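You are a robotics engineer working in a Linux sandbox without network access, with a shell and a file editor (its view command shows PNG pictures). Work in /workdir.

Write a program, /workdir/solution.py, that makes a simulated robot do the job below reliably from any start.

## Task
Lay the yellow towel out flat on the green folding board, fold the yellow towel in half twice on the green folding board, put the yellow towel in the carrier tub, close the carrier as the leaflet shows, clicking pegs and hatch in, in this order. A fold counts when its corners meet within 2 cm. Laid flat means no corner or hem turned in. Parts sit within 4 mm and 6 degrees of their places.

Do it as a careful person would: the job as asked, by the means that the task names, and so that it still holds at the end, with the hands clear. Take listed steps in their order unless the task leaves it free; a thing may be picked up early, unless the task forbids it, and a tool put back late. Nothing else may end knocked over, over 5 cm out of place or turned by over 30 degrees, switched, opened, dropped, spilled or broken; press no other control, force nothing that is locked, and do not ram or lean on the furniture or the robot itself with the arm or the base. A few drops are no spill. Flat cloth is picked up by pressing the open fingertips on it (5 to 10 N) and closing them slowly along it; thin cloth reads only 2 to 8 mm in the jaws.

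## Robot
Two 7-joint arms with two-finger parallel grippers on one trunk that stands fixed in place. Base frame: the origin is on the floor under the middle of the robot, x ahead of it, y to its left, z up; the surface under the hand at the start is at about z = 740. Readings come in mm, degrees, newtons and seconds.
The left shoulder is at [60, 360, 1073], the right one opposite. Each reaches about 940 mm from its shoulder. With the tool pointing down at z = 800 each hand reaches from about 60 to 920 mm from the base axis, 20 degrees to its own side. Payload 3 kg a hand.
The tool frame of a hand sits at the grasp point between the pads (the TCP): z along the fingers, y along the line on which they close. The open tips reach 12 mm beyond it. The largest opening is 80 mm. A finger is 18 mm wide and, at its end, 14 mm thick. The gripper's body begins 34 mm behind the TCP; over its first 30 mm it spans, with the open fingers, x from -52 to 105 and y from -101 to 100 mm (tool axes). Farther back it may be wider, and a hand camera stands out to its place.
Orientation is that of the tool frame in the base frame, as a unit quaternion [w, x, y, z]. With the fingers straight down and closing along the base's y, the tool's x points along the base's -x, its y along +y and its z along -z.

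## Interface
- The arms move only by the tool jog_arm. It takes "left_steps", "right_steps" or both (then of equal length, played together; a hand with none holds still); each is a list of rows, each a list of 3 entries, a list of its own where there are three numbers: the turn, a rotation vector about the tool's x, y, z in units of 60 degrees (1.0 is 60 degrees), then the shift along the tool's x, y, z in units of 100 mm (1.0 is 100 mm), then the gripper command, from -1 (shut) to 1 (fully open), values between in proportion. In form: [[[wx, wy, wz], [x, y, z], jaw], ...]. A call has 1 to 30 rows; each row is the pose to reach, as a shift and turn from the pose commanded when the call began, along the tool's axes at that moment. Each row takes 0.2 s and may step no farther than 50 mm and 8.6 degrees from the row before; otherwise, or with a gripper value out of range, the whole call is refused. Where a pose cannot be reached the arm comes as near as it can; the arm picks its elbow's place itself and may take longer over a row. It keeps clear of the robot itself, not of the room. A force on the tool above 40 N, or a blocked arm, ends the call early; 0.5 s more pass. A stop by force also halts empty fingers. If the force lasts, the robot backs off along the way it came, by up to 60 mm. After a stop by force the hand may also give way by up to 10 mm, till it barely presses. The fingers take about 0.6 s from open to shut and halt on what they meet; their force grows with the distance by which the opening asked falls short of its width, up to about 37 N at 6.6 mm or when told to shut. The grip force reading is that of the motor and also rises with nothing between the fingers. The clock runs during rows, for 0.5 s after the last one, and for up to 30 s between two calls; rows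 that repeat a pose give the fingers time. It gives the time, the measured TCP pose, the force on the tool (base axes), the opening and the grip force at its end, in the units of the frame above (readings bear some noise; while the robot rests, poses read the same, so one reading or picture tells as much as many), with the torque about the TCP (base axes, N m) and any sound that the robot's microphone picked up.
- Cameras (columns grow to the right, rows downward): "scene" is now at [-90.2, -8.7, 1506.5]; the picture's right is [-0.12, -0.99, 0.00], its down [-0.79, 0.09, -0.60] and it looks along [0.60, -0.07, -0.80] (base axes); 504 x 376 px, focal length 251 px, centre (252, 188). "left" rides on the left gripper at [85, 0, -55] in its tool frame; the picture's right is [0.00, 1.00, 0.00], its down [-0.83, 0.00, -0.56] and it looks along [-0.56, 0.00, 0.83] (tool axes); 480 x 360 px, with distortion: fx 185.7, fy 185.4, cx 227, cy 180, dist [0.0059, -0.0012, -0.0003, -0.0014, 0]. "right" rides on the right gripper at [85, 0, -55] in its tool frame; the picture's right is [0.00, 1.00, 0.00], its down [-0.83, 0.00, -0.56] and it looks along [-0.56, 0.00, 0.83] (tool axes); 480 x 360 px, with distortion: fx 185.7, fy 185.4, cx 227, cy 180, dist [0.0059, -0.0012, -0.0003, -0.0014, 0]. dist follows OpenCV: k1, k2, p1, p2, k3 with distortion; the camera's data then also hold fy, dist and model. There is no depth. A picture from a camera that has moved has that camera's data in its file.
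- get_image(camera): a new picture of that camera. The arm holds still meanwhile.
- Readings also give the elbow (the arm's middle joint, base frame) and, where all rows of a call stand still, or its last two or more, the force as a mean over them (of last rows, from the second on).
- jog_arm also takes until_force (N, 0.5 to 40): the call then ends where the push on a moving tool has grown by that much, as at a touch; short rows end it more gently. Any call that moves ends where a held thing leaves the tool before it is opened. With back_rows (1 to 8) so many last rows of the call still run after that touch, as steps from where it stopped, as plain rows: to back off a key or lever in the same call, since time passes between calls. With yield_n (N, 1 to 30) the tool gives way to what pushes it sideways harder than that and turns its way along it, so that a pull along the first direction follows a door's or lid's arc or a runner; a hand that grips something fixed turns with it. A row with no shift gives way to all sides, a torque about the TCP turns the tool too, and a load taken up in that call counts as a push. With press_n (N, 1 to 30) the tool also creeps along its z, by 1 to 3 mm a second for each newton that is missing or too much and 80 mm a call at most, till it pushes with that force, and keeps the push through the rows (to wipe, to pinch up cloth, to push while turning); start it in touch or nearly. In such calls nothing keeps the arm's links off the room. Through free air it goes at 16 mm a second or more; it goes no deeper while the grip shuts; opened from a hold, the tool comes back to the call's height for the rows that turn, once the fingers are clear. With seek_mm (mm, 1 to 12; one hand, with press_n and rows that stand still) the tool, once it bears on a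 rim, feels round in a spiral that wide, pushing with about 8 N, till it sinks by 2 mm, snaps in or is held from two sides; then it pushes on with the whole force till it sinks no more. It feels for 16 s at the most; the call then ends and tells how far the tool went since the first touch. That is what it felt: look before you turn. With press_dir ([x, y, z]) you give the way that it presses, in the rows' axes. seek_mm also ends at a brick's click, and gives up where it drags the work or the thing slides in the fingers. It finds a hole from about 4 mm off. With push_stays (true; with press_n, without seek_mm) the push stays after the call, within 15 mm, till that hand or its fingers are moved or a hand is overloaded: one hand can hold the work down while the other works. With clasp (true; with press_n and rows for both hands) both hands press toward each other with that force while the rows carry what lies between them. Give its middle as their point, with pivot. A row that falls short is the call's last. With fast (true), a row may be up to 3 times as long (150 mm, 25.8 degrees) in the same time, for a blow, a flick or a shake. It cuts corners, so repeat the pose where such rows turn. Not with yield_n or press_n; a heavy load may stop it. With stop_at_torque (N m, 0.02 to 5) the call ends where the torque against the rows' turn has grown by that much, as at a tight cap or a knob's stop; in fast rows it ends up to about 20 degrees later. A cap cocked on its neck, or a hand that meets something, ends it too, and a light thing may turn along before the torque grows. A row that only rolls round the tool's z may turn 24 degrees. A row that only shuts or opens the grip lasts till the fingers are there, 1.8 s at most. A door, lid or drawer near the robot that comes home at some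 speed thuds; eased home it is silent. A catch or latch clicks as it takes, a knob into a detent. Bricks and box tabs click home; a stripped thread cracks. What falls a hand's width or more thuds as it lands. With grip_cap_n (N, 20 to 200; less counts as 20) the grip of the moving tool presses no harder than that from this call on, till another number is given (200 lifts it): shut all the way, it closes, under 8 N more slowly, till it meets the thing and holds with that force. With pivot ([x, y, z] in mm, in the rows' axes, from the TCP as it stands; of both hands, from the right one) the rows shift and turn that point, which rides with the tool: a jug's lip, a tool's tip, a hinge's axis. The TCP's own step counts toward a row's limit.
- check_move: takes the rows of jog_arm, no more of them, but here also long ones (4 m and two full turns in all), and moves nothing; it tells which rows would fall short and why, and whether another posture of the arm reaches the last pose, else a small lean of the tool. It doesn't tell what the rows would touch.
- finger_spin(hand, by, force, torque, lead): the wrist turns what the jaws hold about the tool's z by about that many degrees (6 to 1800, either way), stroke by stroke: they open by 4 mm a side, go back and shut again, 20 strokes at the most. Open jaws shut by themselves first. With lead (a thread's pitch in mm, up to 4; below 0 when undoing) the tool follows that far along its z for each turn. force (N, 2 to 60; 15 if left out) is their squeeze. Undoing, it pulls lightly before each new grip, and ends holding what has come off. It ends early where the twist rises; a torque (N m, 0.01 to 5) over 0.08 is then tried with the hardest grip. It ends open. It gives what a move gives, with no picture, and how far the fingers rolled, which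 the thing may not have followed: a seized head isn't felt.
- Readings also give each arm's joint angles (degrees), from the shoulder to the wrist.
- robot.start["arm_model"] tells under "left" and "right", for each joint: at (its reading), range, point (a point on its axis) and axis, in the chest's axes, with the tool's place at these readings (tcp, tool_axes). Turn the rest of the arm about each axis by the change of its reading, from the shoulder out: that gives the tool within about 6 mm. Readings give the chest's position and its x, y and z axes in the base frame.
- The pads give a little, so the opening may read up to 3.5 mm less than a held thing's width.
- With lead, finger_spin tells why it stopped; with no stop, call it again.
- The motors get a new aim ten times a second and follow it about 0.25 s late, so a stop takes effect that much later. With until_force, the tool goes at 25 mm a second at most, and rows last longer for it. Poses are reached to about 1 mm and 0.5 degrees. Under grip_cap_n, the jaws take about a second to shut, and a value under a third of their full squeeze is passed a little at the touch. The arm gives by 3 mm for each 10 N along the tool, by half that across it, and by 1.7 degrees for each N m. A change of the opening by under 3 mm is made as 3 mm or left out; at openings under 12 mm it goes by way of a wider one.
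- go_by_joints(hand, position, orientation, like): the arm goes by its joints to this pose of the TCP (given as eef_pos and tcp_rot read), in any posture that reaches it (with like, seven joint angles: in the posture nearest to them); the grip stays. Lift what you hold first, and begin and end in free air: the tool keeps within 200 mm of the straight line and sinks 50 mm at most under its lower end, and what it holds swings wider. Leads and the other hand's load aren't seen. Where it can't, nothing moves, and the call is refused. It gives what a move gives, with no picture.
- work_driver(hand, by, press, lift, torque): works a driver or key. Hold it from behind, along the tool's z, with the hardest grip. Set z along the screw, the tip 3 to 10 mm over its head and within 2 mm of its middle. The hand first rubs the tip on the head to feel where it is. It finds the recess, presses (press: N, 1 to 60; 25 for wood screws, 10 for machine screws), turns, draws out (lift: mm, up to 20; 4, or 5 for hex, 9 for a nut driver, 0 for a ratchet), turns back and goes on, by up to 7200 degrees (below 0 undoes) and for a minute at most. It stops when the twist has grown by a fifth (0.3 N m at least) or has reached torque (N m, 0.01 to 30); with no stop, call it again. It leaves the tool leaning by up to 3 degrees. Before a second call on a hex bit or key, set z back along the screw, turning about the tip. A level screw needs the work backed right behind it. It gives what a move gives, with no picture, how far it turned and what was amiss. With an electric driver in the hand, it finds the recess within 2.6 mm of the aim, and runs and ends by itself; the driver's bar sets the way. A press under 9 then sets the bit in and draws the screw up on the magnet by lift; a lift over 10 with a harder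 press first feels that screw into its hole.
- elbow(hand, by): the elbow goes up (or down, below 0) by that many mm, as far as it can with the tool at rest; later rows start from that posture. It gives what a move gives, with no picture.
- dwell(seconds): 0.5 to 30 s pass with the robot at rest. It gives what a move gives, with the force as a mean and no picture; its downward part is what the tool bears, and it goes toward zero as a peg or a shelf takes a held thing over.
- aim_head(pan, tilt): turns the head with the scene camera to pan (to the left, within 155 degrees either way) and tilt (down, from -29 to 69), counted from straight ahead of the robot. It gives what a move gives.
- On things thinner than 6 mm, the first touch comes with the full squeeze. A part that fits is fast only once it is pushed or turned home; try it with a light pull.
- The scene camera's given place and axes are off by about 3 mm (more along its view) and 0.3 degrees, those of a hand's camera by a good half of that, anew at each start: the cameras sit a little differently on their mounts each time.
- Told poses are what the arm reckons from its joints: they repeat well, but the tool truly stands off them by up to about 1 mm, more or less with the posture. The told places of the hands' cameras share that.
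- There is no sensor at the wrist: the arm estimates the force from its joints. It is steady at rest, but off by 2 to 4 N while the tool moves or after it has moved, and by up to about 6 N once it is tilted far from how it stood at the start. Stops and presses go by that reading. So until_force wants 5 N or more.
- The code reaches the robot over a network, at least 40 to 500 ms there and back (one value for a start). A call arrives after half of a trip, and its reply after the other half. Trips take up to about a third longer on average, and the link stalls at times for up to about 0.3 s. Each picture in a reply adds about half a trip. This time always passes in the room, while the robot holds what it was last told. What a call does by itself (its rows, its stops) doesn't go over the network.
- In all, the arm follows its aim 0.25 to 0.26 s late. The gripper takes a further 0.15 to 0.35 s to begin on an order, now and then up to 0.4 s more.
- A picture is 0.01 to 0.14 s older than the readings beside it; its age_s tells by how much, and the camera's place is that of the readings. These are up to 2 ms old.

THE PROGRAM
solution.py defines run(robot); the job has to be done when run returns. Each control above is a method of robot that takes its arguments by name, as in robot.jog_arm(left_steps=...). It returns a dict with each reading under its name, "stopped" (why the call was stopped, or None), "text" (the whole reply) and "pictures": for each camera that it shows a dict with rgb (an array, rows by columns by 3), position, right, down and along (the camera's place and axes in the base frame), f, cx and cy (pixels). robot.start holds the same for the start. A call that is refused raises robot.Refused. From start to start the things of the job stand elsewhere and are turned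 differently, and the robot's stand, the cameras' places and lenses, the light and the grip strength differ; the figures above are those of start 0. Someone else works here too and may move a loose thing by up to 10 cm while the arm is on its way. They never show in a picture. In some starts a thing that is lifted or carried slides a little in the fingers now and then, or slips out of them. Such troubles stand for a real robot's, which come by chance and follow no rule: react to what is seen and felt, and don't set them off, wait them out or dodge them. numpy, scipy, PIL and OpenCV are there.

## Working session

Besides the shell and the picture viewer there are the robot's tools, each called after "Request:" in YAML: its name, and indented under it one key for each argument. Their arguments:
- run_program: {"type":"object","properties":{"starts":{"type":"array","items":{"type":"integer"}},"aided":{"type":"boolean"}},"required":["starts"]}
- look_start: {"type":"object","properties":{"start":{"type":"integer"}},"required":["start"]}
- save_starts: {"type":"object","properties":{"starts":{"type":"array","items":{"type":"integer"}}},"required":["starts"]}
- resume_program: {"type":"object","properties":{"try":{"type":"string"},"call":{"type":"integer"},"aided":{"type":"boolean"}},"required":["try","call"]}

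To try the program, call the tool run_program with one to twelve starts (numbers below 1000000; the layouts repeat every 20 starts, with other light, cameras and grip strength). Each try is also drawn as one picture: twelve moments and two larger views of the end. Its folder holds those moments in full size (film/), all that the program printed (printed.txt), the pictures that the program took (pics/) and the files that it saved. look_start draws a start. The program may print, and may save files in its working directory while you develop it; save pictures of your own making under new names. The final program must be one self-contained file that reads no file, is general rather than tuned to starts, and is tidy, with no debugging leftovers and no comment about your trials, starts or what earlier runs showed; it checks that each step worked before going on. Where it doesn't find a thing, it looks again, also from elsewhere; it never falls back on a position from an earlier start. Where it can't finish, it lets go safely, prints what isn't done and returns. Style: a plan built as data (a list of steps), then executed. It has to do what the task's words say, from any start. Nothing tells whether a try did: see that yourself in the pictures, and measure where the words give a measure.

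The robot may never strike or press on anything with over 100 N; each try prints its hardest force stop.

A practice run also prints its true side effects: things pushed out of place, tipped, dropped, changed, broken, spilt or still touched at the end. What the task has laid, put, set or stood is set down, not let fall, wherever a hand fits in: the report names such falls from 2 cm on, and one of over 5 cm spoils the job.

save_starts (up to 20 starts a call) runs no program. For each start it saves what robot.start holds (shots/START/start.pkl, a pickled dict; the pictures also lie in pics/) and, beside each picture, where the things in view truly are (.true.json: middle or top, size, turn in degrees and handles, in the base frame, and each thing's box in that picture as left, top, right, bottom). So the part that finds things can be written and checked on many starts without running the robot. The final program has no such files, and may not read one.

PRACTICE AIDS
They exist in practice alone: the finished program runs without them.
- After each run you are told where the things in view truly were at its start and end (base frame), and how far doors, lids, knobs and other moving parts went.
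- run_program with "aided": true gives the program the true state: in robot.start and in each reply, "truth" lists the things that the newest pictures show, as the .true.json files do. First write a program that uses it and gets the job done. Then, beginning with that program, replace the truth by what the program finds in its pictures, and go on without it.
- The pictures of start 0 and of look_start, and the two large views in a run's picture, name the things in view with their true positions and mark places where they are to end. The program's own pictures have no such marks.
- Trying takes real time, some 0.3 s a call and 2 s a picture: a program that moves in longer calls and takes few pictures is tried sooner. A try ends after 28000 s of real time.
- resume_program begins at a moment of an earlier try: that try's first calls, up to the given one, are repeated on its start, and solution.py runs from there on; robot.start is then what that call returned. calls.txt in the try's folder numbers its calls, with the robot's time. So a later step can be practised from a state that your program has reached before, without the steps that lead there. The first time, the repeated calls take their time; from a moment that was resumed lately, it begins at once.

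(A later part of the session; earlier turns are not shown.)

```bash
cd /workdir/dev; wc -l p*.py; cat build.sh; cat p0_head.py p1_geometry.py p2_camera.py p3_arm.py
```

```text
   73 p0_head.py
   85 p1_geometry.py
  219 p2_camera.py
  129 p3_arm.py
  219 p4_robot.py
  259 p5_find.py
  464 p6_towel.py
  301 p7_parts.py
   85 p8_plan.py
 1834 total
cd /workdir/dev; cat p0_head.py p1_geometry.py p2_camera.py p3_arm.py p4_robot.py p5_find.py $(ls p[6-9]*.py 2>/dev/null) > k.py
[ -n "$1" ] && cat k.py devtail.py $1 > ../solution.py
printf '\ndef log(*a): print(*[np.round(x,1) if isinstance(x,(float,np.ndarray)) else x for x in a])\n' >> k.py
"""Fold the towel twice, lay it in the tub and close the carrier as the leaflet shows.

Lengths are in mm, angles in degrees, forces in newtons; poses are 4 x 4 frames.
"""
import collections
import itertools

import cv2
import numpy as np
from scipy.optimize import least_squares, minimize
from scipy.spatial.transform import Rotation

X, Y, Z = np.eye(3)
LEFT, RIGHT = HANDS = ('left', 'right')
SIDE = {LEFT: 1, RIGHT: -1}
OTHER = {LEFT: RIGHT, RIGHT: LEFT}

# The robot.
TIP = 12.0
OPEN = 80.0
CAMERA_AT = np.array([85.0, 0.0, -55.0])
CAMERA_LEAN = 34.2
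PAD_MIDDLE = (0.4, 5.0, 1.9)
ELBOW_RANGE = (32.0, 166.0)
JOINT_ROOM = 22.0
OTHER_SHOULDER_ROOM = 275.0
POSTURES = ((0, 15, 0, 120, 0, 50, -45), (45, 25, -55, 120, 25, 50, -45), (-45, 25, 55, 120, -25, 50, -45),
            (-45, 10, 55, 155, 140, -10, -130), (25, 10, -45, 158, -125, -10, 90),
            (-60, 8, 50, 160, -140, 0, -60), (60, 8, -50, 160, 140, 0, -100))
NO_LOAD = np.empty((0, 4))
CRUISE = 900.0
DETOURS = ((520, 300, 1060, 0), (430, 290, 1000, 0), (450, 650, 1050, 40))

# The large things: each frame lies in the middle of the underside, with x along the table's depth once in place.
TABLE = 740.0
BOARD_TOP = TABLE + 16
PLATE = 73.0
SEAT = 53.0
COVER_LEVELS = (TABLE, BOARD_TOP, TABLE + SEAT)
SHEET = (420.0, 300.0)
SHEET_LEAN = 28.0

# The small parts are turned bodies, as (z, radius); each frame lies in the middle of what the jaws take.
PROFILES = {
    'peg': ((-26.5, 2.5), (-24.5, 4), (-8.5, 4), (-8.5, 10), (8.5, 10)),
    'hatch': ((-19.5, 23), (-11, 23), (-11, 28), (-8, 28), (-8, 10), (8, 10)),
    'bottle': ((-60, 3), (-43, 3), (-43, 13), (-32, 13), (-32, 17), (32, 17)),
}
RADII = {'peg': 10.0, 'hatch': 10.0, 'bottle': 17.0}

# Boxes that hold each thing, by two corners.
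SHAPES = {
    'board': [((-150, -205, 0), (150, 205, 16))],
    'tub': [((-128, -98, 0), (128, 98, 62)), ((-159, -16, 38), (159, 16, 53))],
    'cover': [((-128, -98, 0), (128, 98, PLATE)), ((-132, -102, 0), (132, 102, 13)),
              ((-159, -16, 0), (159, 16, 8.5)), ((-7, -35, PLATE), (7, 35, 110))],
    'leaflet': [((0, -210, -45), (300, 210, 1)), ((140, -210, -90), (300, 210, 0))],
    'peg-block': [((-50, -28, 0), (50, 28, 22))],
    'bottle-block': [((-70, -32, 0), (70, 32, 22)), ((-52, -18, 0), (52, 18, 34))],
    'peg': [((-10, -10, -8.5), (10, 10, 8.5)), ((-4, -4, -26.5), (4, 4, 0))],
    'hatch': [((-26, -26, -19.5), (26, 26, -8)), ((-10, -10, -8), (10, 10, 8))],
    'bottle': [((-17, -17, -43), (17, 17, 32)), ((-4, -4, -60), (4, 4, 0))],
}

# Colours as log(red / green), log(blue / green) under white light.
COLOURS = {'red': (1.0, -0.7), 'blue': (-0.62, 0.33), 'lime': (-0.66, -0.72), 'green': (-0.39, -0.13),
           'wood': (0.2, -0.42), 'yellow': (0.28, -1.2), 'pale': (-0.115, 0.07)}


class Trouble(Exception):
    """A try at a step did not work."""


# ---------------------------------------------------------------- geometry

def unit(vector):
    vector = np.asarray(vector, float)
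    return vector / np.linalg.norm(vector, axis=-1, keepdims=True)


def turn(axis, degrees):
    return Rotation.from_rotvec(unit(axis) * np.radians(degrees)).as_matrix()


def heading(vector):
    return np.degrees(np.arctan2(vector[1], vector[0]))


def toward(degrees):
    return np.array([np.cos(np.radians(degrees)), np.sin(np.radians(degrees)), 0.0])


def wrap(degrees, period=360):
    return (degrees + period / 2) % period - period / 2


def at_height(point, z):
    return np.array([point[0], point[1], z], float)


def span(a, b):
    """Level distance between two points."""
    return float(np.hypot(a[0] - b[0], a[1] - b[1]))


def tool(yaw=0.0, pitch=0.0, roll=0.0):
    """Fingers down with the camera behind them, facing yaw; pitch points them forward."""
    return turn(Z, yaw) @ turn(Y, -pitch) @ turn(X, roll) @ np.diag([-1.0, 1.0, -1.0])


def frame(position, rotation=np.eye(3)):
    pose = np.eye(4)
    pose[:3, :3], pose[:3, 3] = rotation, position
    return pose


def level(x, y, z, yaw):
    return frame([x, y, z], turn(Z, yaw))


def shifted(pose, by):
    return frame(pose[:3, 3] + by, pose[:3, :3])


def backed(pose, distance):
    return shifted(pose, -distance * pose[:3, 2])


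def carry(pose, points):
    """Points of a frame, in the frame above it."""
    return np.asarray(points, float) @ pose[:3, :3].T + pose[:3, 3]


def rotation_vectors(matrices):
    """Axis times angle, in radians, for many rotations."""
    axes = (matrices - matrices.transpose(0, 2, 1))[:, [2, 0, 1], [1, 2, 0]]
    sines = np.linalg.norm(axes, axis=1) + 1e-12
    return axes * (np.arctan2(sines, np.trace(matrices, axis1=1, axis2=2) - 1) / sines)[:, None]


def angle_between(a, b):
    return np.degrees(Rotation.from_matrix(a[:3, :3].T @ b[:3, :3]).magnitude())


def blend(a, b, share):
    swing = Rotation.from_matrix(a[:3, :3].T @ b[:3, :3]).as_rotvec()
    return frame(a[:3, 3] + (b[:3, 3] - a[:3, 3]) * share,
                 a[:3, :3] @ Rotation.from_rotvec(swing * share).as_matrix())


def lattice(*values):
    return np.array(list(itertools.product(*values)), float)


def kind_of(name):
    return name.split()[0]


# ---------------------------------------------------------------- pictures

class Picture:
    """One picture with its camera, white-balanced, and with the hand's own parts masked."""

    def __init__(self, raw, white=None, hand=None, opening=OPEN):
        self.position = np.array(raw['position'], float)
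        self.axes = unit([raw['right'], raw['down'], raw['along']])
        self.lens = np.array([[raw['f'], 0, raw['cx']], [0, raw.get('fy', raw['f']), raw['cy']], [0, 0, 1]], float)
        self.distortion = np.array(raw.get('dist', np.zeros(5)), float)
        self.hand, self.opening = hand, opening
        self.rgb = np.asarray(raw['rgb'], np.float32) + 4
        self.seen = np.ones(self.rgb.shape[:2], bool)
        self.white = self.table_tint() if white is None else white
        self.rgb /= self.white.astype(np.float32)
        self.light = self.rgb.mean(2)
        soft = np.log(cv2.GaussianBlur(self.rgb, (0, 0), 0.7))
        self.chroma = np.dstack([soft[..., 0] - soft[..., 1], soft[..., 2] - soft[..., 1]])

    def project(self, points):
        local = (np.asarray(points, float) - self.position) @ self.axes.T
        x, y = np.moveaxis(np.clip(local[..., :2] / np.maximum(local[..., 2:], 1), -3, 3), -1, 0)
        k1, k2, p1, p2, _ = self.distortion
        square = x * x + y * y
        radial = 1 + square * (k1 + square * k2)
        bent = np.stack([x * radial + 2 * p1 * x * y + p2 * (square + 2 * x * x),
                         y * radial + 2 * p2 * x * y + p1 * (square + 2 * y * y)], -1)
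        return bent * np.diag(self.lens)[:2] + self.lens[:2, 2]

    def rays(self, pixels):
        flat = cv2.undistortPoints(np.asarray(pixels, float).reshape(-1, 1, 2), self.lens, self.distortion)[:, 0]
        return flat @ self.axes[:2] + self.axes[2]

    def on_level(self, pixels, z):
        rays = self.rays(pixels)
        return self.position + rays * (z - self.position[2]) / np.minimum(rays[:, 2:], -1e-3)

    def sample(self, layer, points):
        """A layer's values at a two-dimensional array of points; NaN where they are not seen."""
        pixels = self.project(points).astype(np.float32)
        return cv2.remap(np.where(self.seen, layer, np.nan).astype(np.float32), pixels[..., 0], pixels[..., 1],
                         cv2.INTER_LINEAR, borderValue=np.nan)

    def table_tint(self):
        """The colour cast, from the grey table."""
        spots = lattice(np.arange(300, 860, 8), np.arange(-560, 560, 8), [TABLE])[None]
        colours = np.stack([self.sample(self.rgb[..., band], spots)[0] for band in range(3)], 1)
        colours = colours[(colours.min(1) > 50) & (colours.max(1) < 256)]
        tints, tint = np.log(colours / colours[:, 1:2]), np.zeros(3)
        for radius in (0.45, 0.25, 0.12, 0.07):
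            near = tints[np.linalg.norm(tints - tint, axis=1) < radius]
            tint = np.median(near, 0) if len(near) else tint
        return np.exp(tint)

    def colour(self, name):
        """How fully each pixel has one of the things' colours: 0 for grey and other hues, about 1 for it."""
        sample = np.array(COLOURS[name])
        along = self.chroma @ sample / (sample @ sample)
        across = np.abs(self.chroma @ [-sample[1], sample[0]]) / (sample @ sample)
        return np.where(across < 0.1 + 0.28 * along, along, 0).clip(0, None)

    def mix(self, *weights):
        return self.rgb @ np.array(weights, np.float32)

    def cover_up(self, points, grow):
        """The pixels within the outline of some points."""
        mask = np.zeros(self.seen.shape, np.uint8)
        local = (points - self.position) @ self.axes.T
        points = points[np.abs(local[:, :2]).max(1) < 3 * local[:, 2]]
        if len(points):
            cv2.fillConvexPoly(mask, cv2.convexHull(self.project(points).round().astype(np.int32)), 1)
        return cv2.dilate(mask, np.ones((2 * grow + 1,) * 2, np.uint8)) > 0

    def mask_hand(self):
        half = self.opening / 2
        parts = [lattice([-15, 15], [-102, 102], [-34, -50])]
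        for side in (-1, 1):
            parts.append(lattice([-9, 9], side * (half + np.array([0, 14])), [-6, TIP]))
            parts.append(np.vstack([lattice([-10, 10], side * (half + np.array([6, 15])), [-3]),
                                    lattice([-12, 12], side * (half + np.array([8, 27])), [-24, -34])]))
        for part in parts:
            self.seen &= ~self.cover_up(carry(self.hand, part), 3)

    def place_by_pads(self):
        """Where in the tool frame the camera sits, by the two black finger pads; None if they are unclear."""
        system, target = np.zeros((3, 3)), np.zeros(3)
        for side in (-1, 1):
            pad = np.array(PAD_MIDDLE) * [1, side, 1] + [0, side * self.opening / 2, 0]
            u, v = self.project(carry(self.hand, pad)).round().astype(int)
            patch = self.light[v - 36:v + 37, u - 30:u + 31]
            black = np.median(patch[30:43, 24:37])
            _, labels = cv2.connectedComponents((patch < black + 22).astype(np.uint8))
            blob = cv2.morphologyEx((labels == labels[36, 30]).astype(np.uint8), cv2.MORPH_CLOSE, np.ones((7, 7)))
            rim = cv2.dilate(blob, np.ones((7, 7))) > cv2.dilate(blob, np.ones((5, 5)))
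            if not 900 < blob.sum() < 1500 or np.percentile(patch[rim], 10) < black + 32:
                return None
            around = cv2.blur(patch * rim, (13, 13)) / np.maximum(cv2.blur(rim.astype(np.float32), (13, 13)), 1e-3)
            weight = np.clip((around - patch) / np.maximum(around - black, 1), 0, 1) * cv2.dilate(blob, np.ones((5, 5)))
            moments = cv2.moments(np.maximum(weight, cv2.erode(blob, np.ones((5, 5)))).astype(np.float32))
            middle = [u - 30 + moments['m10'] / moments['m00'], v - 36 + moments['m01'] / moments['m00']]
            ray = unit(self.rays(middle)[0] @ self.hand[:3, :3])
            system += np.eye(3) - np.outer(ray, ray)
            target += pad - ray * (ray @ pad)
        return np.linalg.solve(system, target)

    def patches(self, mask, z, lengths, widths):
        """Patches of a mask laid on a level, within ranges of size, as frames with x along them; largest first."""
        count, labels = cv2.connectedComponents((mask & self.seen).astype(np.uint8))
        found = []
        for label in 1 + np.flatnonzero(np.bincount(labels.ravel(), minlength=count)[1:] >= 4):
            points = self.on_level(np.argwhere(labels == label)[:, ::-1], z)
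            (x, y), (length, width), yaw = cv2.minAreaRect(points[:, :2].astype(np.float32))
            if length < width:
                length, width, yaw = width, length, yaw + 90
            pixel = np.linalg.norm([x, y, z] - self.position) / self.lens[0, 0]
            if (lengths[0] < length + pixel < lengths[1] and widths[0] < width + pixel < widths[1]
                    and 230 < x < 1100 and abs(y) < 750):
                found.append((len(points) * pixel ** 2, level(x, y, z, wrap(yaw, 180))))
        return [pose for _, pose in sorted(found, key=lambda patch: -patch[0])]


def rectangle(half_x, half_y, z, pitch, middle=(0, 0), corner=0.0, outward=1):
    """Points along a rectangle's sides, each with its normal: rows of x, y, z, nx, ny, nz."""
    rows = []
    for normal, depth, half in ((X, half_x, half_y), (-X, half_x, half_y), (Y, half_y, half_x), (-Y, half_y, half_x)):
        count = max(int(2 * (half - corner) / pitch), 1)
        for along in ((np.arange(count) + 0.5) / count * 2 - 1) * max(half - corner, 0):
            rows.append([*(normal * depth + np.cross(Z, normal) * along + [*middle, z]), *(outward * normal)])
    return np.array(rows)


def circle(x, radius, z, count, outward=1):
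    normals = np.array([toward(angle) for angle in np.arange(count) * 360 / count])
    return np.hstack([normals * radius + [x, 0, z], outward * normals])


def fit_edges(picture, layer, edges, pose, reaches, free=(0, 1, 5), wall=0.0):
    """Move a pose till the model's edges lie where the layer falls most steeply along their normals.

    free picks from the shifts along and the turns about the base's axes. Where a wall of that height faces
    the camera, its foot counts as the edge. Gives the pose and the share of the edges in view that agree.
    """
    agree = 0.0
    for reach in reaches:
        points, normals = carry(pose, edges[:, :3]), edges[:, 3:] @ pose[:3, :3].T
        points -= np.outer(((points - picture.position) * normals).sum(1) < 0, wall * pose[:3, 2])
        sight = points - picture.position
        pixel = np.median(sight @ picture.axes[2]) / picture.lens[0, 0]
        steps = np.arange(-reach - pixel, reach + 1.2 * pixel, pixel / 3)
        profiles = picture.sample(layer, points[:, None] + steps[None, :, None] * normals[:, None])
        used = np.isfinite(profiles).all(1)
        if used.sum() < max(8, len(edges) / 10):
            return pose, 0.0
        points, normals, sight = points[used], normals[used], sight[used]
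        fall = profiles[used, :-4] - profiles[used, 4:]
        strength = fall.max(1)
        near = np.abs(np.arange(fall.shape[1]) - fall.argmax(1)[:, None]) <= 6
        peak = np.clip(fall - strength[:, None] / 2, 0, None) * near + 1e-9
        offsets = peak @ steps[2:-2] / peak.sum(1)
        weights = np.clip(strength / max(np.percentile(strength, 70), 1e-6), 0.02, 1)
        lean = normals - np.outer((normals * sight).sum(1) / (sight @ pose[:3, 2]), pose[:3, 2])
        effect = np.hstack([lean, np.cross(points - pose[:3, 3], lean) / 100])[:, list(free)]
        change, miss = np.zeros(len(free)), offsets
        for width in np.geomspace(reach, 0.6 * pixel, 6):
            trust = weights / (1 + (miss / width) ** 2) ** 2
            change = np.linalg.solve(effect.T * trust @ effect + 0.02 * np.eye(len(free)), effect.T * trust @ offsets)
            miss = offsets - effect @ change
        twist = np.zeros(6)
        twist[list(free)] = change
        pose = frame(pose[:3, 3] + twist[:3], Rotation.from_rotvec(twist[3:] / 100).as_matrix() @ pose[:3, :3])
        agree = float(np.mean((np.abs(miss) < pixel) & (weights > 0.25)))
    return pose, agree


def fit_shape(picture, mask, profile, place, guesses, steps):
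    """Fit a turned body, given as (z, radius) along its axis, to a soft mask.

    place makes its pose from some numbers, which are tried from each guess. Gives the pose and the overlap.
    """
    ring = np.array([toward(angle) for angle in range(0, 360, 18)])
    rings = np.array([ring * radius + z * Z for z, radius in profile])
    pixels = np.vstack([picture.project(carry(place(guess), rings)).reshape(-1, 2) for guess in guesses])
    slack = 4 + 0.15 * np.ptp(pixels, axis=0).max()
    low, high = (pixels.min(0) - slack).astype(int), (pixels.max(0) + slack).astype(int)
    if (high - low).max() > 400:
        return place(guesses[0]), 0.0
    seen, observed = (cv2.warpAffine(layer.astype(np.float32), np.hstack([np.eye(2), -low[:, None]]), (high - low).tolist())
                      for layer in (picture.seen, mask * picture.seen))
    seen = seen > 0
    if not observed.any():
        return place(guesses[0]), 0.0
    zoom = int(np.clip(200 / (high - low).max(), 2, 6))

    def draw(numbers):
        outline = ((picture.project(carry(place(numbers), rings)) - low + 0.5) * zoom - 0.5) * 16
        canvas = np.zeros(np.array(seen.shape) * zoom, np.uint8)
        for pair in zip(outline, outline[1:]):
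            cv2.fillConvexPoly(canvas, cv2.convexHull(np.vstack(pair).astype(np.int32)), 255, shift=4)
        small = cv2.resize(canvas, seen.shape[::-1], interpolation=cv2.INTER_AREA).astype(np.float32)
        return cv2.GaussianBlur(small / 255, (0, 0), 1.0)

    def misfit(numbers):
        return float((np.abs(draw(numbers) - observed) ** 2)[seen].sum())

    def descend(numbers, scale, rounds):
        simplex = np.vstack([numbers, numbers + np.diag(steps) * scale])
        result = minimize(misfit, numbers, method='Nelder-Mead', options={'initial_simplex': simplex, 'maxfev': rounds})
        return result.fun, result.x

    starts = sorted((np.array(guess, float) for guess in guesses), key=misfit)[:3]
    _, best = min((descend(start, 1, 40) for start in starts), key=lambda result: result[0])
    _, best = descend(best, 0.3, 90)
    drawn = draw(best)
    shown = (drawn * seen).sum() / max(drawn.sum(), 1)
    near = seen & (cv2.dilate(drawn, np.ones((2 * int(slack / 2) + 1,) * 2)) > 0.3)
    overlap = np.minimum(drawn, observed)[near].sum() / max(np.maximum(drawn, observed)[near].sum(), 1)
    return place(best), float(overlap * shown ** 0.4)


# ---------------------------------------------------------------- arms and obstacles

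class Arm:
    """Kinematics of one arm, for many postures at once."""

    def __init__(self, model, chest):
        self.zero = np.array(model['at'], float)
        self.low, self.high = np.array(model['range'], float).T
        self.low[3], self.high[3] = ELBOW_RANGE
        self.points = carry(chest, model['point'])
        self.axes = unit(model['axis']) @ chest[:3, :3].T
        axes = Rotation.from_matrix(np.array(model['tool_axes'], float).T).as_matrix()
        self.tool = chest @ frame(model['tcp'], axes)

    def forward(self, angles):
        """Tool poses, and a point and the axis of each joint."""
        moved = np.tile(np.eye(4), (len(angles), 1, 1))
        points, axes = [], []
        for point, axis, angle in zip(self.points, self.axes, np.radians(angles - self.zero).T):
            points.append(moved[:, :3, :3] @ point + moved[:, :3, 3])
            axes.append(moved[:, :3, :3] @ axis)
            skew = np.cross(np.eye(3), axis)
            joint = np.tile(np.eye(4), (len(angles), 1, 1))
            joint[:, :3, :3] += (np.sin(angle)[:, None, None] * skew
                                 + (1 - np.cos(angle))[:, None, None] * (skew @ skew))
            joint[:, :3, 3] = point - joint[:, :3, :3] @ point
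            moved = moved @ joint
        return moved @ self.tool, np.stack(points, 1), np.stack(axes, 1)

    def strain(self, angles):
        """How awkward postures are, and the slope of that."""
        under = np.clip(1 - (angles - self.low) / JOINT_ROOM, 0, None)
        over = np.clip(1 - (self.high - angles) / JOINT_ROOM, 0, None)
        twist = np.array([0, 0, 0.4, 0, 0.2, 0, 0]) / 90 ** 2
        cost = (2 * under ** 2 + 2 * over ** 2 + twist * angles ** 2).sum(1)
        return cost, 4 * (over - under) / JOINT_ROOM + 2 * twist * angles

    def refine(self, poses, angles, rounds=12, free_roll=False):
        """Postures near the given ones that reach the poses, and their strain."""
        low, high = self.low + 1, self.high - 1
        if free_roll:
            low[6], high[6] = -np.inf, np.inf
        for count in range(rounds):
            reached, points, axes = self.forward(angles)
            swing = poses[:, :3, :3] @ reached[:, :3, :3].transpose(0, 2, 1)
            error = np.hstack([(poses[:, :3, 3] - reached[:, :3, 3]) / 200, rotation_vectors(swing)])
            levers = np.cross(axes, reached[:, None, :3, 3] - points) / 200
            jacobian = np.concatenate([levers, axes], 2).transpose(0, 2, 1)
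            ease = np.zeros_like(angles)
            if not free_roll and count < rounds - 3:
                ease = np.clip(-2.0 * self.strain(angles)[1], -0.15, 0.15)
            rest = error[..., None] - jacobian @ ease[..., None]
            gram = jacobian @ jacobian.transpose(0, 2, 1) + 0.004 * np.eye(6)
            step = ease + (jacobian.transpose(0, 2, 1) @ np.linalg.solve(gram, rest))[..., 0]
            step /= np.maximum(1, np.abs(step).max(1, keepdims=True) / 0.6)
            angles = np.clip(angles + np.degrees(step), low, high)
        apart = np.linalg.norm(points[:, 4] - self.points[1] * [1, -1, 1], axis=1) - OTHER_SHOULDER_ROOM
        reaches = (np.linalg.norm(error, axis=1) < 0.004) & (apart > 0)
        return angles, np.where(reaches, self.strain(angles)[0] + np.clip(1 - apart / 25, 0, 1) ** 2, np.inf)

    def postures(self, poses):
        """From each of the usual postures in turn, one that reaches each pose, and its strain."""
        out = poses[:, :3, 3] - self.points[0]
        facing = np.degrees(np.arctan2(out[:, 1], out[:, 0])) * np.sign(self.axes[0, 2])
        seeds = np.concatenate([np.array(seed, float) + np.outer(facing, np.eye(7)[0]) for seed in POSTURES])
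        targets = np.concatenate([poses] * len(POSTURES))
        angles, _ = self.refine(targets, seeds, 8, free_roll=True)
        middle = (self.low[6] + self.high[6]) / 2
        angles[:, 6] = middle + wrap(angles[:, 6] - middle)
        return self.refine(targets, angles, 20)

    def solve(self, poses):
        """The easiest posture for each pose, and its strain (infinite out of reach)."""
        return easiest(*self.postures(np.asarray(poses)))

    def links(self, angles):
        """Tool poses, and balls (x, y, z, radius) that hold the forearm and the wrist."""
        poses, points, _ = self.forward(angles)
        shares = np.linspace(0, 1, 6)[None, :, None]
        centres = points[:, 3, None] * (1 - shares) + points[:, 4, None] * shares
        return poses, np.concatenate([centres, np.full((len(angles), 6, 1), 68.0)], 2)


def easiest(angles, costs):
    """Of the postures found for each pose, the one that costs least."""
    costs = costs.reshape(len(POSTURES), -1)
    return angles.reshape(*costs.shape, 7)[costs.argmin(0), np.arange(costs.shape[1])], costs.min(0)


def hand_balls(opening, margin=0.0):
    """The hand as balls (x, y, z, radius) in the tool frame; the fingertips get no margin."""
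    half = opening / 2
    tips = [lattice([-8, 8], side * (half + np.array([1, 13])), [0, 11], [1]) for side in (-1, 1)]
    parts = [lattice([-11, 11], side * (half + np.array([out - 10, out])), [z], [1])
             for side in (-1, 1) for out, z in ((21, -12), (29, -24))]
    parts += [lattice([-14, 14], np.linspace(-92, 92, 15), [-40], [6]),
              lattice([-14, 14], np.linspace(-96, 96, 9), [-56], [8]),
              lattice([-22, 22], np.linspace(-90, 90, 7), [-80, -100], [11]),
              lattice([-49, -31], [-12, 12], [-48, -63, -78], [4]),
              lattice([0], [0], [-125, -160, -200], [50]),
              lattice([0], [0], [-240], [55])]
    parts += [lattice([x], [-11, 11], [z], [3]) for x, z in ((93, -50), (76, -62), (108, -68), (92, -80), (52, -82))]
    return np.vstack([np.vstack(tips), np.vstack(parts) + [0, 0, 0, margin]])


def box(pose, low, high):
    """An obstacle from two corners in a thing's frame: the way into its axes, and its half sizes."""
    low, high = np.array(low, float), np.array(high, float)
    return np.linalg.inv(pose @ frame((low + high) / 2)), (high - low) / 2


def clearance(balls, boxes):
    """Least distance from each set of balls to the boxes."""
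    least = np.full(len(balls), np.inf)
    centres = balls[..., :3].reshape(-1, 3).T
    for inward, half in boxes:
        beyond = np.abs(inward[:3, :3] @ centres + inward[:3, 3:]) - half[:, None]
        distance = np.sqrt((np.maximum(beyond, 0) ** 2).sum(0)) + np.minimum(beyond.max(0), 0)
        least = np.minimum(least, (distance.reshape(balls.shape[:2]) - balls[..., 3]).min(1))
    return least


def posed(balls, poses):
    """Balls of the tool frame in the base frame, for each tool pose."""
    poses = np.asarray(poses)
    centres = balls[:, :3] @ poses[:, :3, :3].transpose(0, 2, 1) + poses[:, None, :3, 3]
    return np.concatenate([centres, np.broadcast_to(balls[:, 3:], centres.shape[:2] + (1,))], 2)
```

```bash
cd /workdir/dev; cat p4_robot.py
```

```text
# ---------------------------------------------------------------- moving

class Hands:
    """The two arms, moved in absolute poses and kept clear of the known things."""

    def __init__(self, robot):
        self.robot = robot
        self.reading = robot.start
        chest = frame(self.reading['chest position'], np.array(self.reading['chest axes'], float).T)
        self.arms = {hand: Arm(self.reading['arm_model'][hand], chest) for hand in HANDS}
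        self.grip = dict.fromkeys(HANDS, OPEN)
        self.load = dict.fromkeys(HANDS, NO_LOAD)
        self.things = {}
        self.heard = ''

    def pose(self, hand):
        w, x, y, z = self.reading[hand + '_tcp_rot']
        return frame(self.reading[hand + '_eef_pos'], Rotation.from_quat([x, y, z, w]).as_matrix())

    def angles(self, hand):
        return np.array(self.reading[hand + '_joint angles'], float)

    def opening(self, hand):
        return self.reading[hand + '_opening']

    def force(self, hand):
        return np.array(self.reading[hand + '_contact_force'], float)

    def free(self):
        return [hand for hand in HANDS if not len(self.load[hand])]

    def obstacles(self, without=()):
        boxes = [box(frame([0, 0, TABLE]), (230, -1500, -100), (1500, 1500, 0))]
        for name, pose in self.things.items():
            if name not in without:
                boxes += [box(pose, *corners) for corners in SHAPES[kind_of(name)]]
        return boxes

    def room(self, hand, angles, opening, without=(), load=None, margin=0.0):
        """Least distance of arm, hand and load from the obstacles, for each posture."""
        poses, links = self.arms[hand].links(angles)
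        balls = np.vstack([hand_balls(opening, margin), self.load[hand] if load is None else load])
        return clearance(np.concatenate([posed(balls, poses), links], 1), self.obstacles(without))

    def rate(self, hand, courses, opening, without=()):
        """How awkward and how tight each course of poses is for the empty hand, and the posture to begin it in."""
        courses = np.asarray(courses)
        first, costs = self.arms[hand].postures(courses[:, 0])
        usable = np.flatnonzero(np.isfinite(costs))
        angles, room = first[usable], np.inf
        for poses in courses[usable % len(courses)].transpose(1, 0, 2, 3):
            angles, strain = self.arms[hand].refine(poses, angles)
            costs[usable] = np.maximum(costs[usable], strain)
            room = np.minimum(room, self.room(hand, angles, opening, without, NO_LOAD, 16))
        costs[usable] += np.where(room < -14.5, np.inf, np.clip(-room, 0, None) ** 2 / 100)
        return easiest(first, costs)[::-1]

    def choose(self, hands, courses, opening, prices=0.0):
        """The best of some courses: the hand, the course's number and the posture to begin it in."""
        rated = {hand: self.rate(hand, courses, opening) for hand in hands}
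        cost, hand, number = min((cost, hand, number) for hand in hands
                                 for number, cost in enumerate(rated[hand][0] + prices))
        if cost > 1.5: log('CHOOSE', hand, number, cost)
        if not np.isfinite(cost):
            raise Trouble(f'there is no room to work at {courses[0][0][:3, 3].round()}')
        return hand, number, rated[hand][1][number]

    def follow(self, paths, **options):
        """Play rows of (pose, opening) for one or both hands; tells why it stopped, if it did."""
        count = len(next(iter(paths.values())))
        origins = {hand: self.pose(hand) for hand in paths}
        for first in range(0, count, 30):
            steps = {}
            for hand, path in paths.items():
                rows = path[first:first + 30]
                local = np.linalg.inv(origins[hand]) @ np.array([pose for pose, _ in rows])
                turns = np.degrees(Rotation.from_matrix(local[:, :3, :3]).as_rotvec()) / 60
                steps[hand + '_steps'] = [[spin.tolist(), (pose[:3, 3] / 100).tolist(), 2 * float(opening) / OPEN - 1]
                                          for spin, pose, (_, opening) in zip(turns, local, rows)]
                origins[hand], self.grip[hand] = rows[-1]
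            self.reading = self.robot.jog_arm(**steps, **options)
            self.heard += str(self.reading.get('heard') or '')
            if self.reading['stopped']:
                return self.reading['stopped']
        return None

    def through(self, ways, step=40.0, opening=None, hold=0, **options):
        """Go along straight lines through lists of poses, the hands keeping pace."""
        here = {hand: self.pose(hand) for hand in ways}
        paths = {hand: [] for hand in ways}
        for goals in zip(*ways.values()):
            legs = list(zip(ways, goals))
            count = int(max(max(np.linalg.norm(goal[:3, 3] - here[hand][:3, 3]) / step,
                                angle_between(here[hand], goal) / 8) for hand, goal in legs)) + 1
            for hand, goal in legs:
                grip = self.grip[hand] if opening is None else opening
                paths[hand] += [(blend(here[hand], goal, (row + 1) / count), grip) for row in range(count)]
                here[hand] = goal
        return self.follow({hand: path + path[-1:] * hold for hand, path in paths.items()}, **options)

    def move(self, hand, *poses, within=6.0, **options):
        """Go through the poses; being stopped on the way or falling short is trouble."""
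        stopped = self.through({hand: poses}, **options)
        if stopped or np.linalg.norm((self.pose(hand) - poses[-1])[:3, 3]) > within:
            raise Trouble(f"the {hand} hand was {stopped or 'at the end of its reach'}")

    def jaws(self, hands, *openings, **options):
        return self.follow({hand: [(self.pose(hand), opening) for opening in openings] for hand in hands}, **options)

    def swing(self, hand, pose, angles, halvings=3):
        """Go by the joints to a pose in a given posture; in two halves where the way bends much or is refused."""
        postures = np.linspace(self.angles(hand), angles, 9)
        path = self.arms[hand].forward(postures)[0]
        bow = path[:, :3, 3] - np.linspace(path[0], path[-1], 9)[:, :3, 3]
        if not halvings or np.linalg.norm(bow, axis=1).max() < 190 and path[:, 2, 3].min() > path[::8, 2, 3].min() - 40:
            x, y, z, w = Rotation.from_matrix(pose[:3, :3]).as_quat()
            try:
                self.reading = self.robot.go_by_joints(hand=hand, position=pose[:3, 3].tolist(),
                                                       orientation=[w, x, y, z], like=angles.tolist())
                if self.reading['stopped']:
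                    raise Trouble(f"the {hand} hand was {self.reading['stopped']}")
                return
            except self.robot.Refused:
                if not halvings:
                    raise
        self.swing(hand, path[4], postures[4], halvings - 1)
        self.swing(hand, pose, angles, halvings - 1)

    def rises(self, hand, pose, posture):
        """The free poses straight above one, each with its price and its posture."""
        lifts = np.arange(0, max(1100 - pose[2, 3], 1), 17.0)
        poses = np.array([shifted(pose, lift * Z) for lift in lifts])
        postures, strain = self.arms[hand].refine(poses, np.tile(posture, (len(lifts), 1)), 8)
        postures[0], strain[0] = posture, 0
        room = self.room(hand, postures, self.grip[hand])
        fine = np.logical_and.accumulate(room >= min(room[0], 5) - 2) & np.isfinite(strain)
        price = lifts + 4 * np.clip(CRUISE - poses[:, 2, 3], 0, None)
        return list(zip(price[fine], poses[fine], postures[fine]))

    def route(self, hand, goal, angles):
        """A clear swing to above a goal, roomy and short if may be: where to leave, where to arrive and how."""
        pairs = sorted(itertools.product(self.rises(hand, self.pose(hand), self.angles(hand))[::2],
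                                         self.rises(hand, goal, angles)), key=lambda pair: pair[0][0] + pair[1][0])
        count = np.arange(24)
        for (gain, slack), ((_, leave, first), (_, arrive, last)) in itertools.product(((6, 2), (0, 6)), pairs):
            room = self.room(hand, np.linspace(first, last, len(count)), self.grip[hand])
            need = np.minimum(room[0] + gain * count, room[-1] + gain * count[::-1]) - slack
            if (room >= np.clip(need, 4, 30)).all():
                return leave, arrive, last
        return None

    def cross(self, hand, goal, angles=None):
        """Go up, across by the joints, and down to a pose; tells whether there was a way."""
        strain = 0
        if angles is None:
            (angles,), (strain,) = self.arms[hand].solve([goal])
        route = np.isfinite(strain) and self.route(hand, goal, angles)
        if not route:
            return False
        leave, arrive, last = route
        if leave[2, 3] > self.pose(hand)[2, 3] + 3:
            self.move(hand, leave, within=40)
        try:
            self.swing(hand, arrive, last)
        except self.robot.Refused:
            log('   refused', arrive[:3, 3], last.round())
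            return False
        if arrive[2, 3] > goal[2, 3] + 1:
            self.move(hand, goal, step=30)
        return True

    def lift_off(self):
        """Raise the hands that are down among the things."""
        for hand in HANDS:
            if self.pose(hand)[2, 3] < CRUISE:
                self.through({hand: [shifted(self.pose(hand), 30 * Z)]}, step=10)

    def rest_pose(self, hand):
        return frame([160, 960 * SIDE[hand], 1080], tool(80 * SIDE[hand]))

    def park(self, hand):
        if np.linalg.norm(self.pose(hand)[:3, 3] - self.rest_pose(hand)[:3, 3]) > 20:
            self.travel(hand, self.rest_pose(hand), alone=False)

    def travel(self, hand, goal, angles=None, opening=None, alone=True):
        """Go through free air to a pose, if need be by way of a place above the table."""
        if alone:
            self.park(OTHER[hand])
        if opening is not None and abs(opening - self.grip[hand]) > 1:
            self.jaws([hand], opening)
        detours = [frame([x, y * SIDE[hand], z], tool(yaw * SIDE[hand])) for x, y, z, yaw in DETOURS]
        for detour in [None, *detours]:
            if (detour is None or self.cross(hand, detour)) and self.cross(hand, goal, angles):
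                return
        raise Trouble(f'the {hand} hand finds no way to {goal[:3, 3].round()}')

    def viewpoint(self, target, distance, hands=HANDS, slant=0.0, without=(), yaws=range(-180, 180, 30)):
        """The hand, pose and posture that best show the target from that far, near that slant."""
        choices = lattice(yaws, (0, 17, CAMERA_LEAN, 50))
        poses, eyes = [], []
        for facing, lean in choices:
            rotation = tool(facing, lean - CAMERA_LEAN)
            eyes.append(target - distance * tool(facing, lean)[:, 2])
            poses.append(frame(eyes[-1] - rotation @ CAMERA_AT, rotation))
        sight = target + np.linspace(0.25, 1, 12)[None, :, None] * (np.array(eyes) - target)[:, None]
        hidden = clearance(np.dstack([sight, np.full(sight.shape[:2], 15.0)]), self.obstacles(without)[1:]) < 0
        price = np.abs(choices[:, 0]) / 150 + np.abs(choices[:, 1] - slant) / 30 + 5 * hidden
        best = []
        for hand in hands:
            angles, strain = self.arms[hand].solve(poses)
            cost = price + strain + np.where(self.room(hand, angles, OPEN) < 20, np.inf, 0)
            cost += span(self.pose(hand)[:3, 3], target) / 1500
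            best.append((cost.min(), hand, poses[cost.argmin()], angles[cost.argmin()]))
        cost, hand, pose, angles = min(best, key=lambda choice: choice[0])
        if not np.isfinite(cost):
            raise Trouble(f'no hand can look at {np.round(target)}')
        return hand, pose, angles
```

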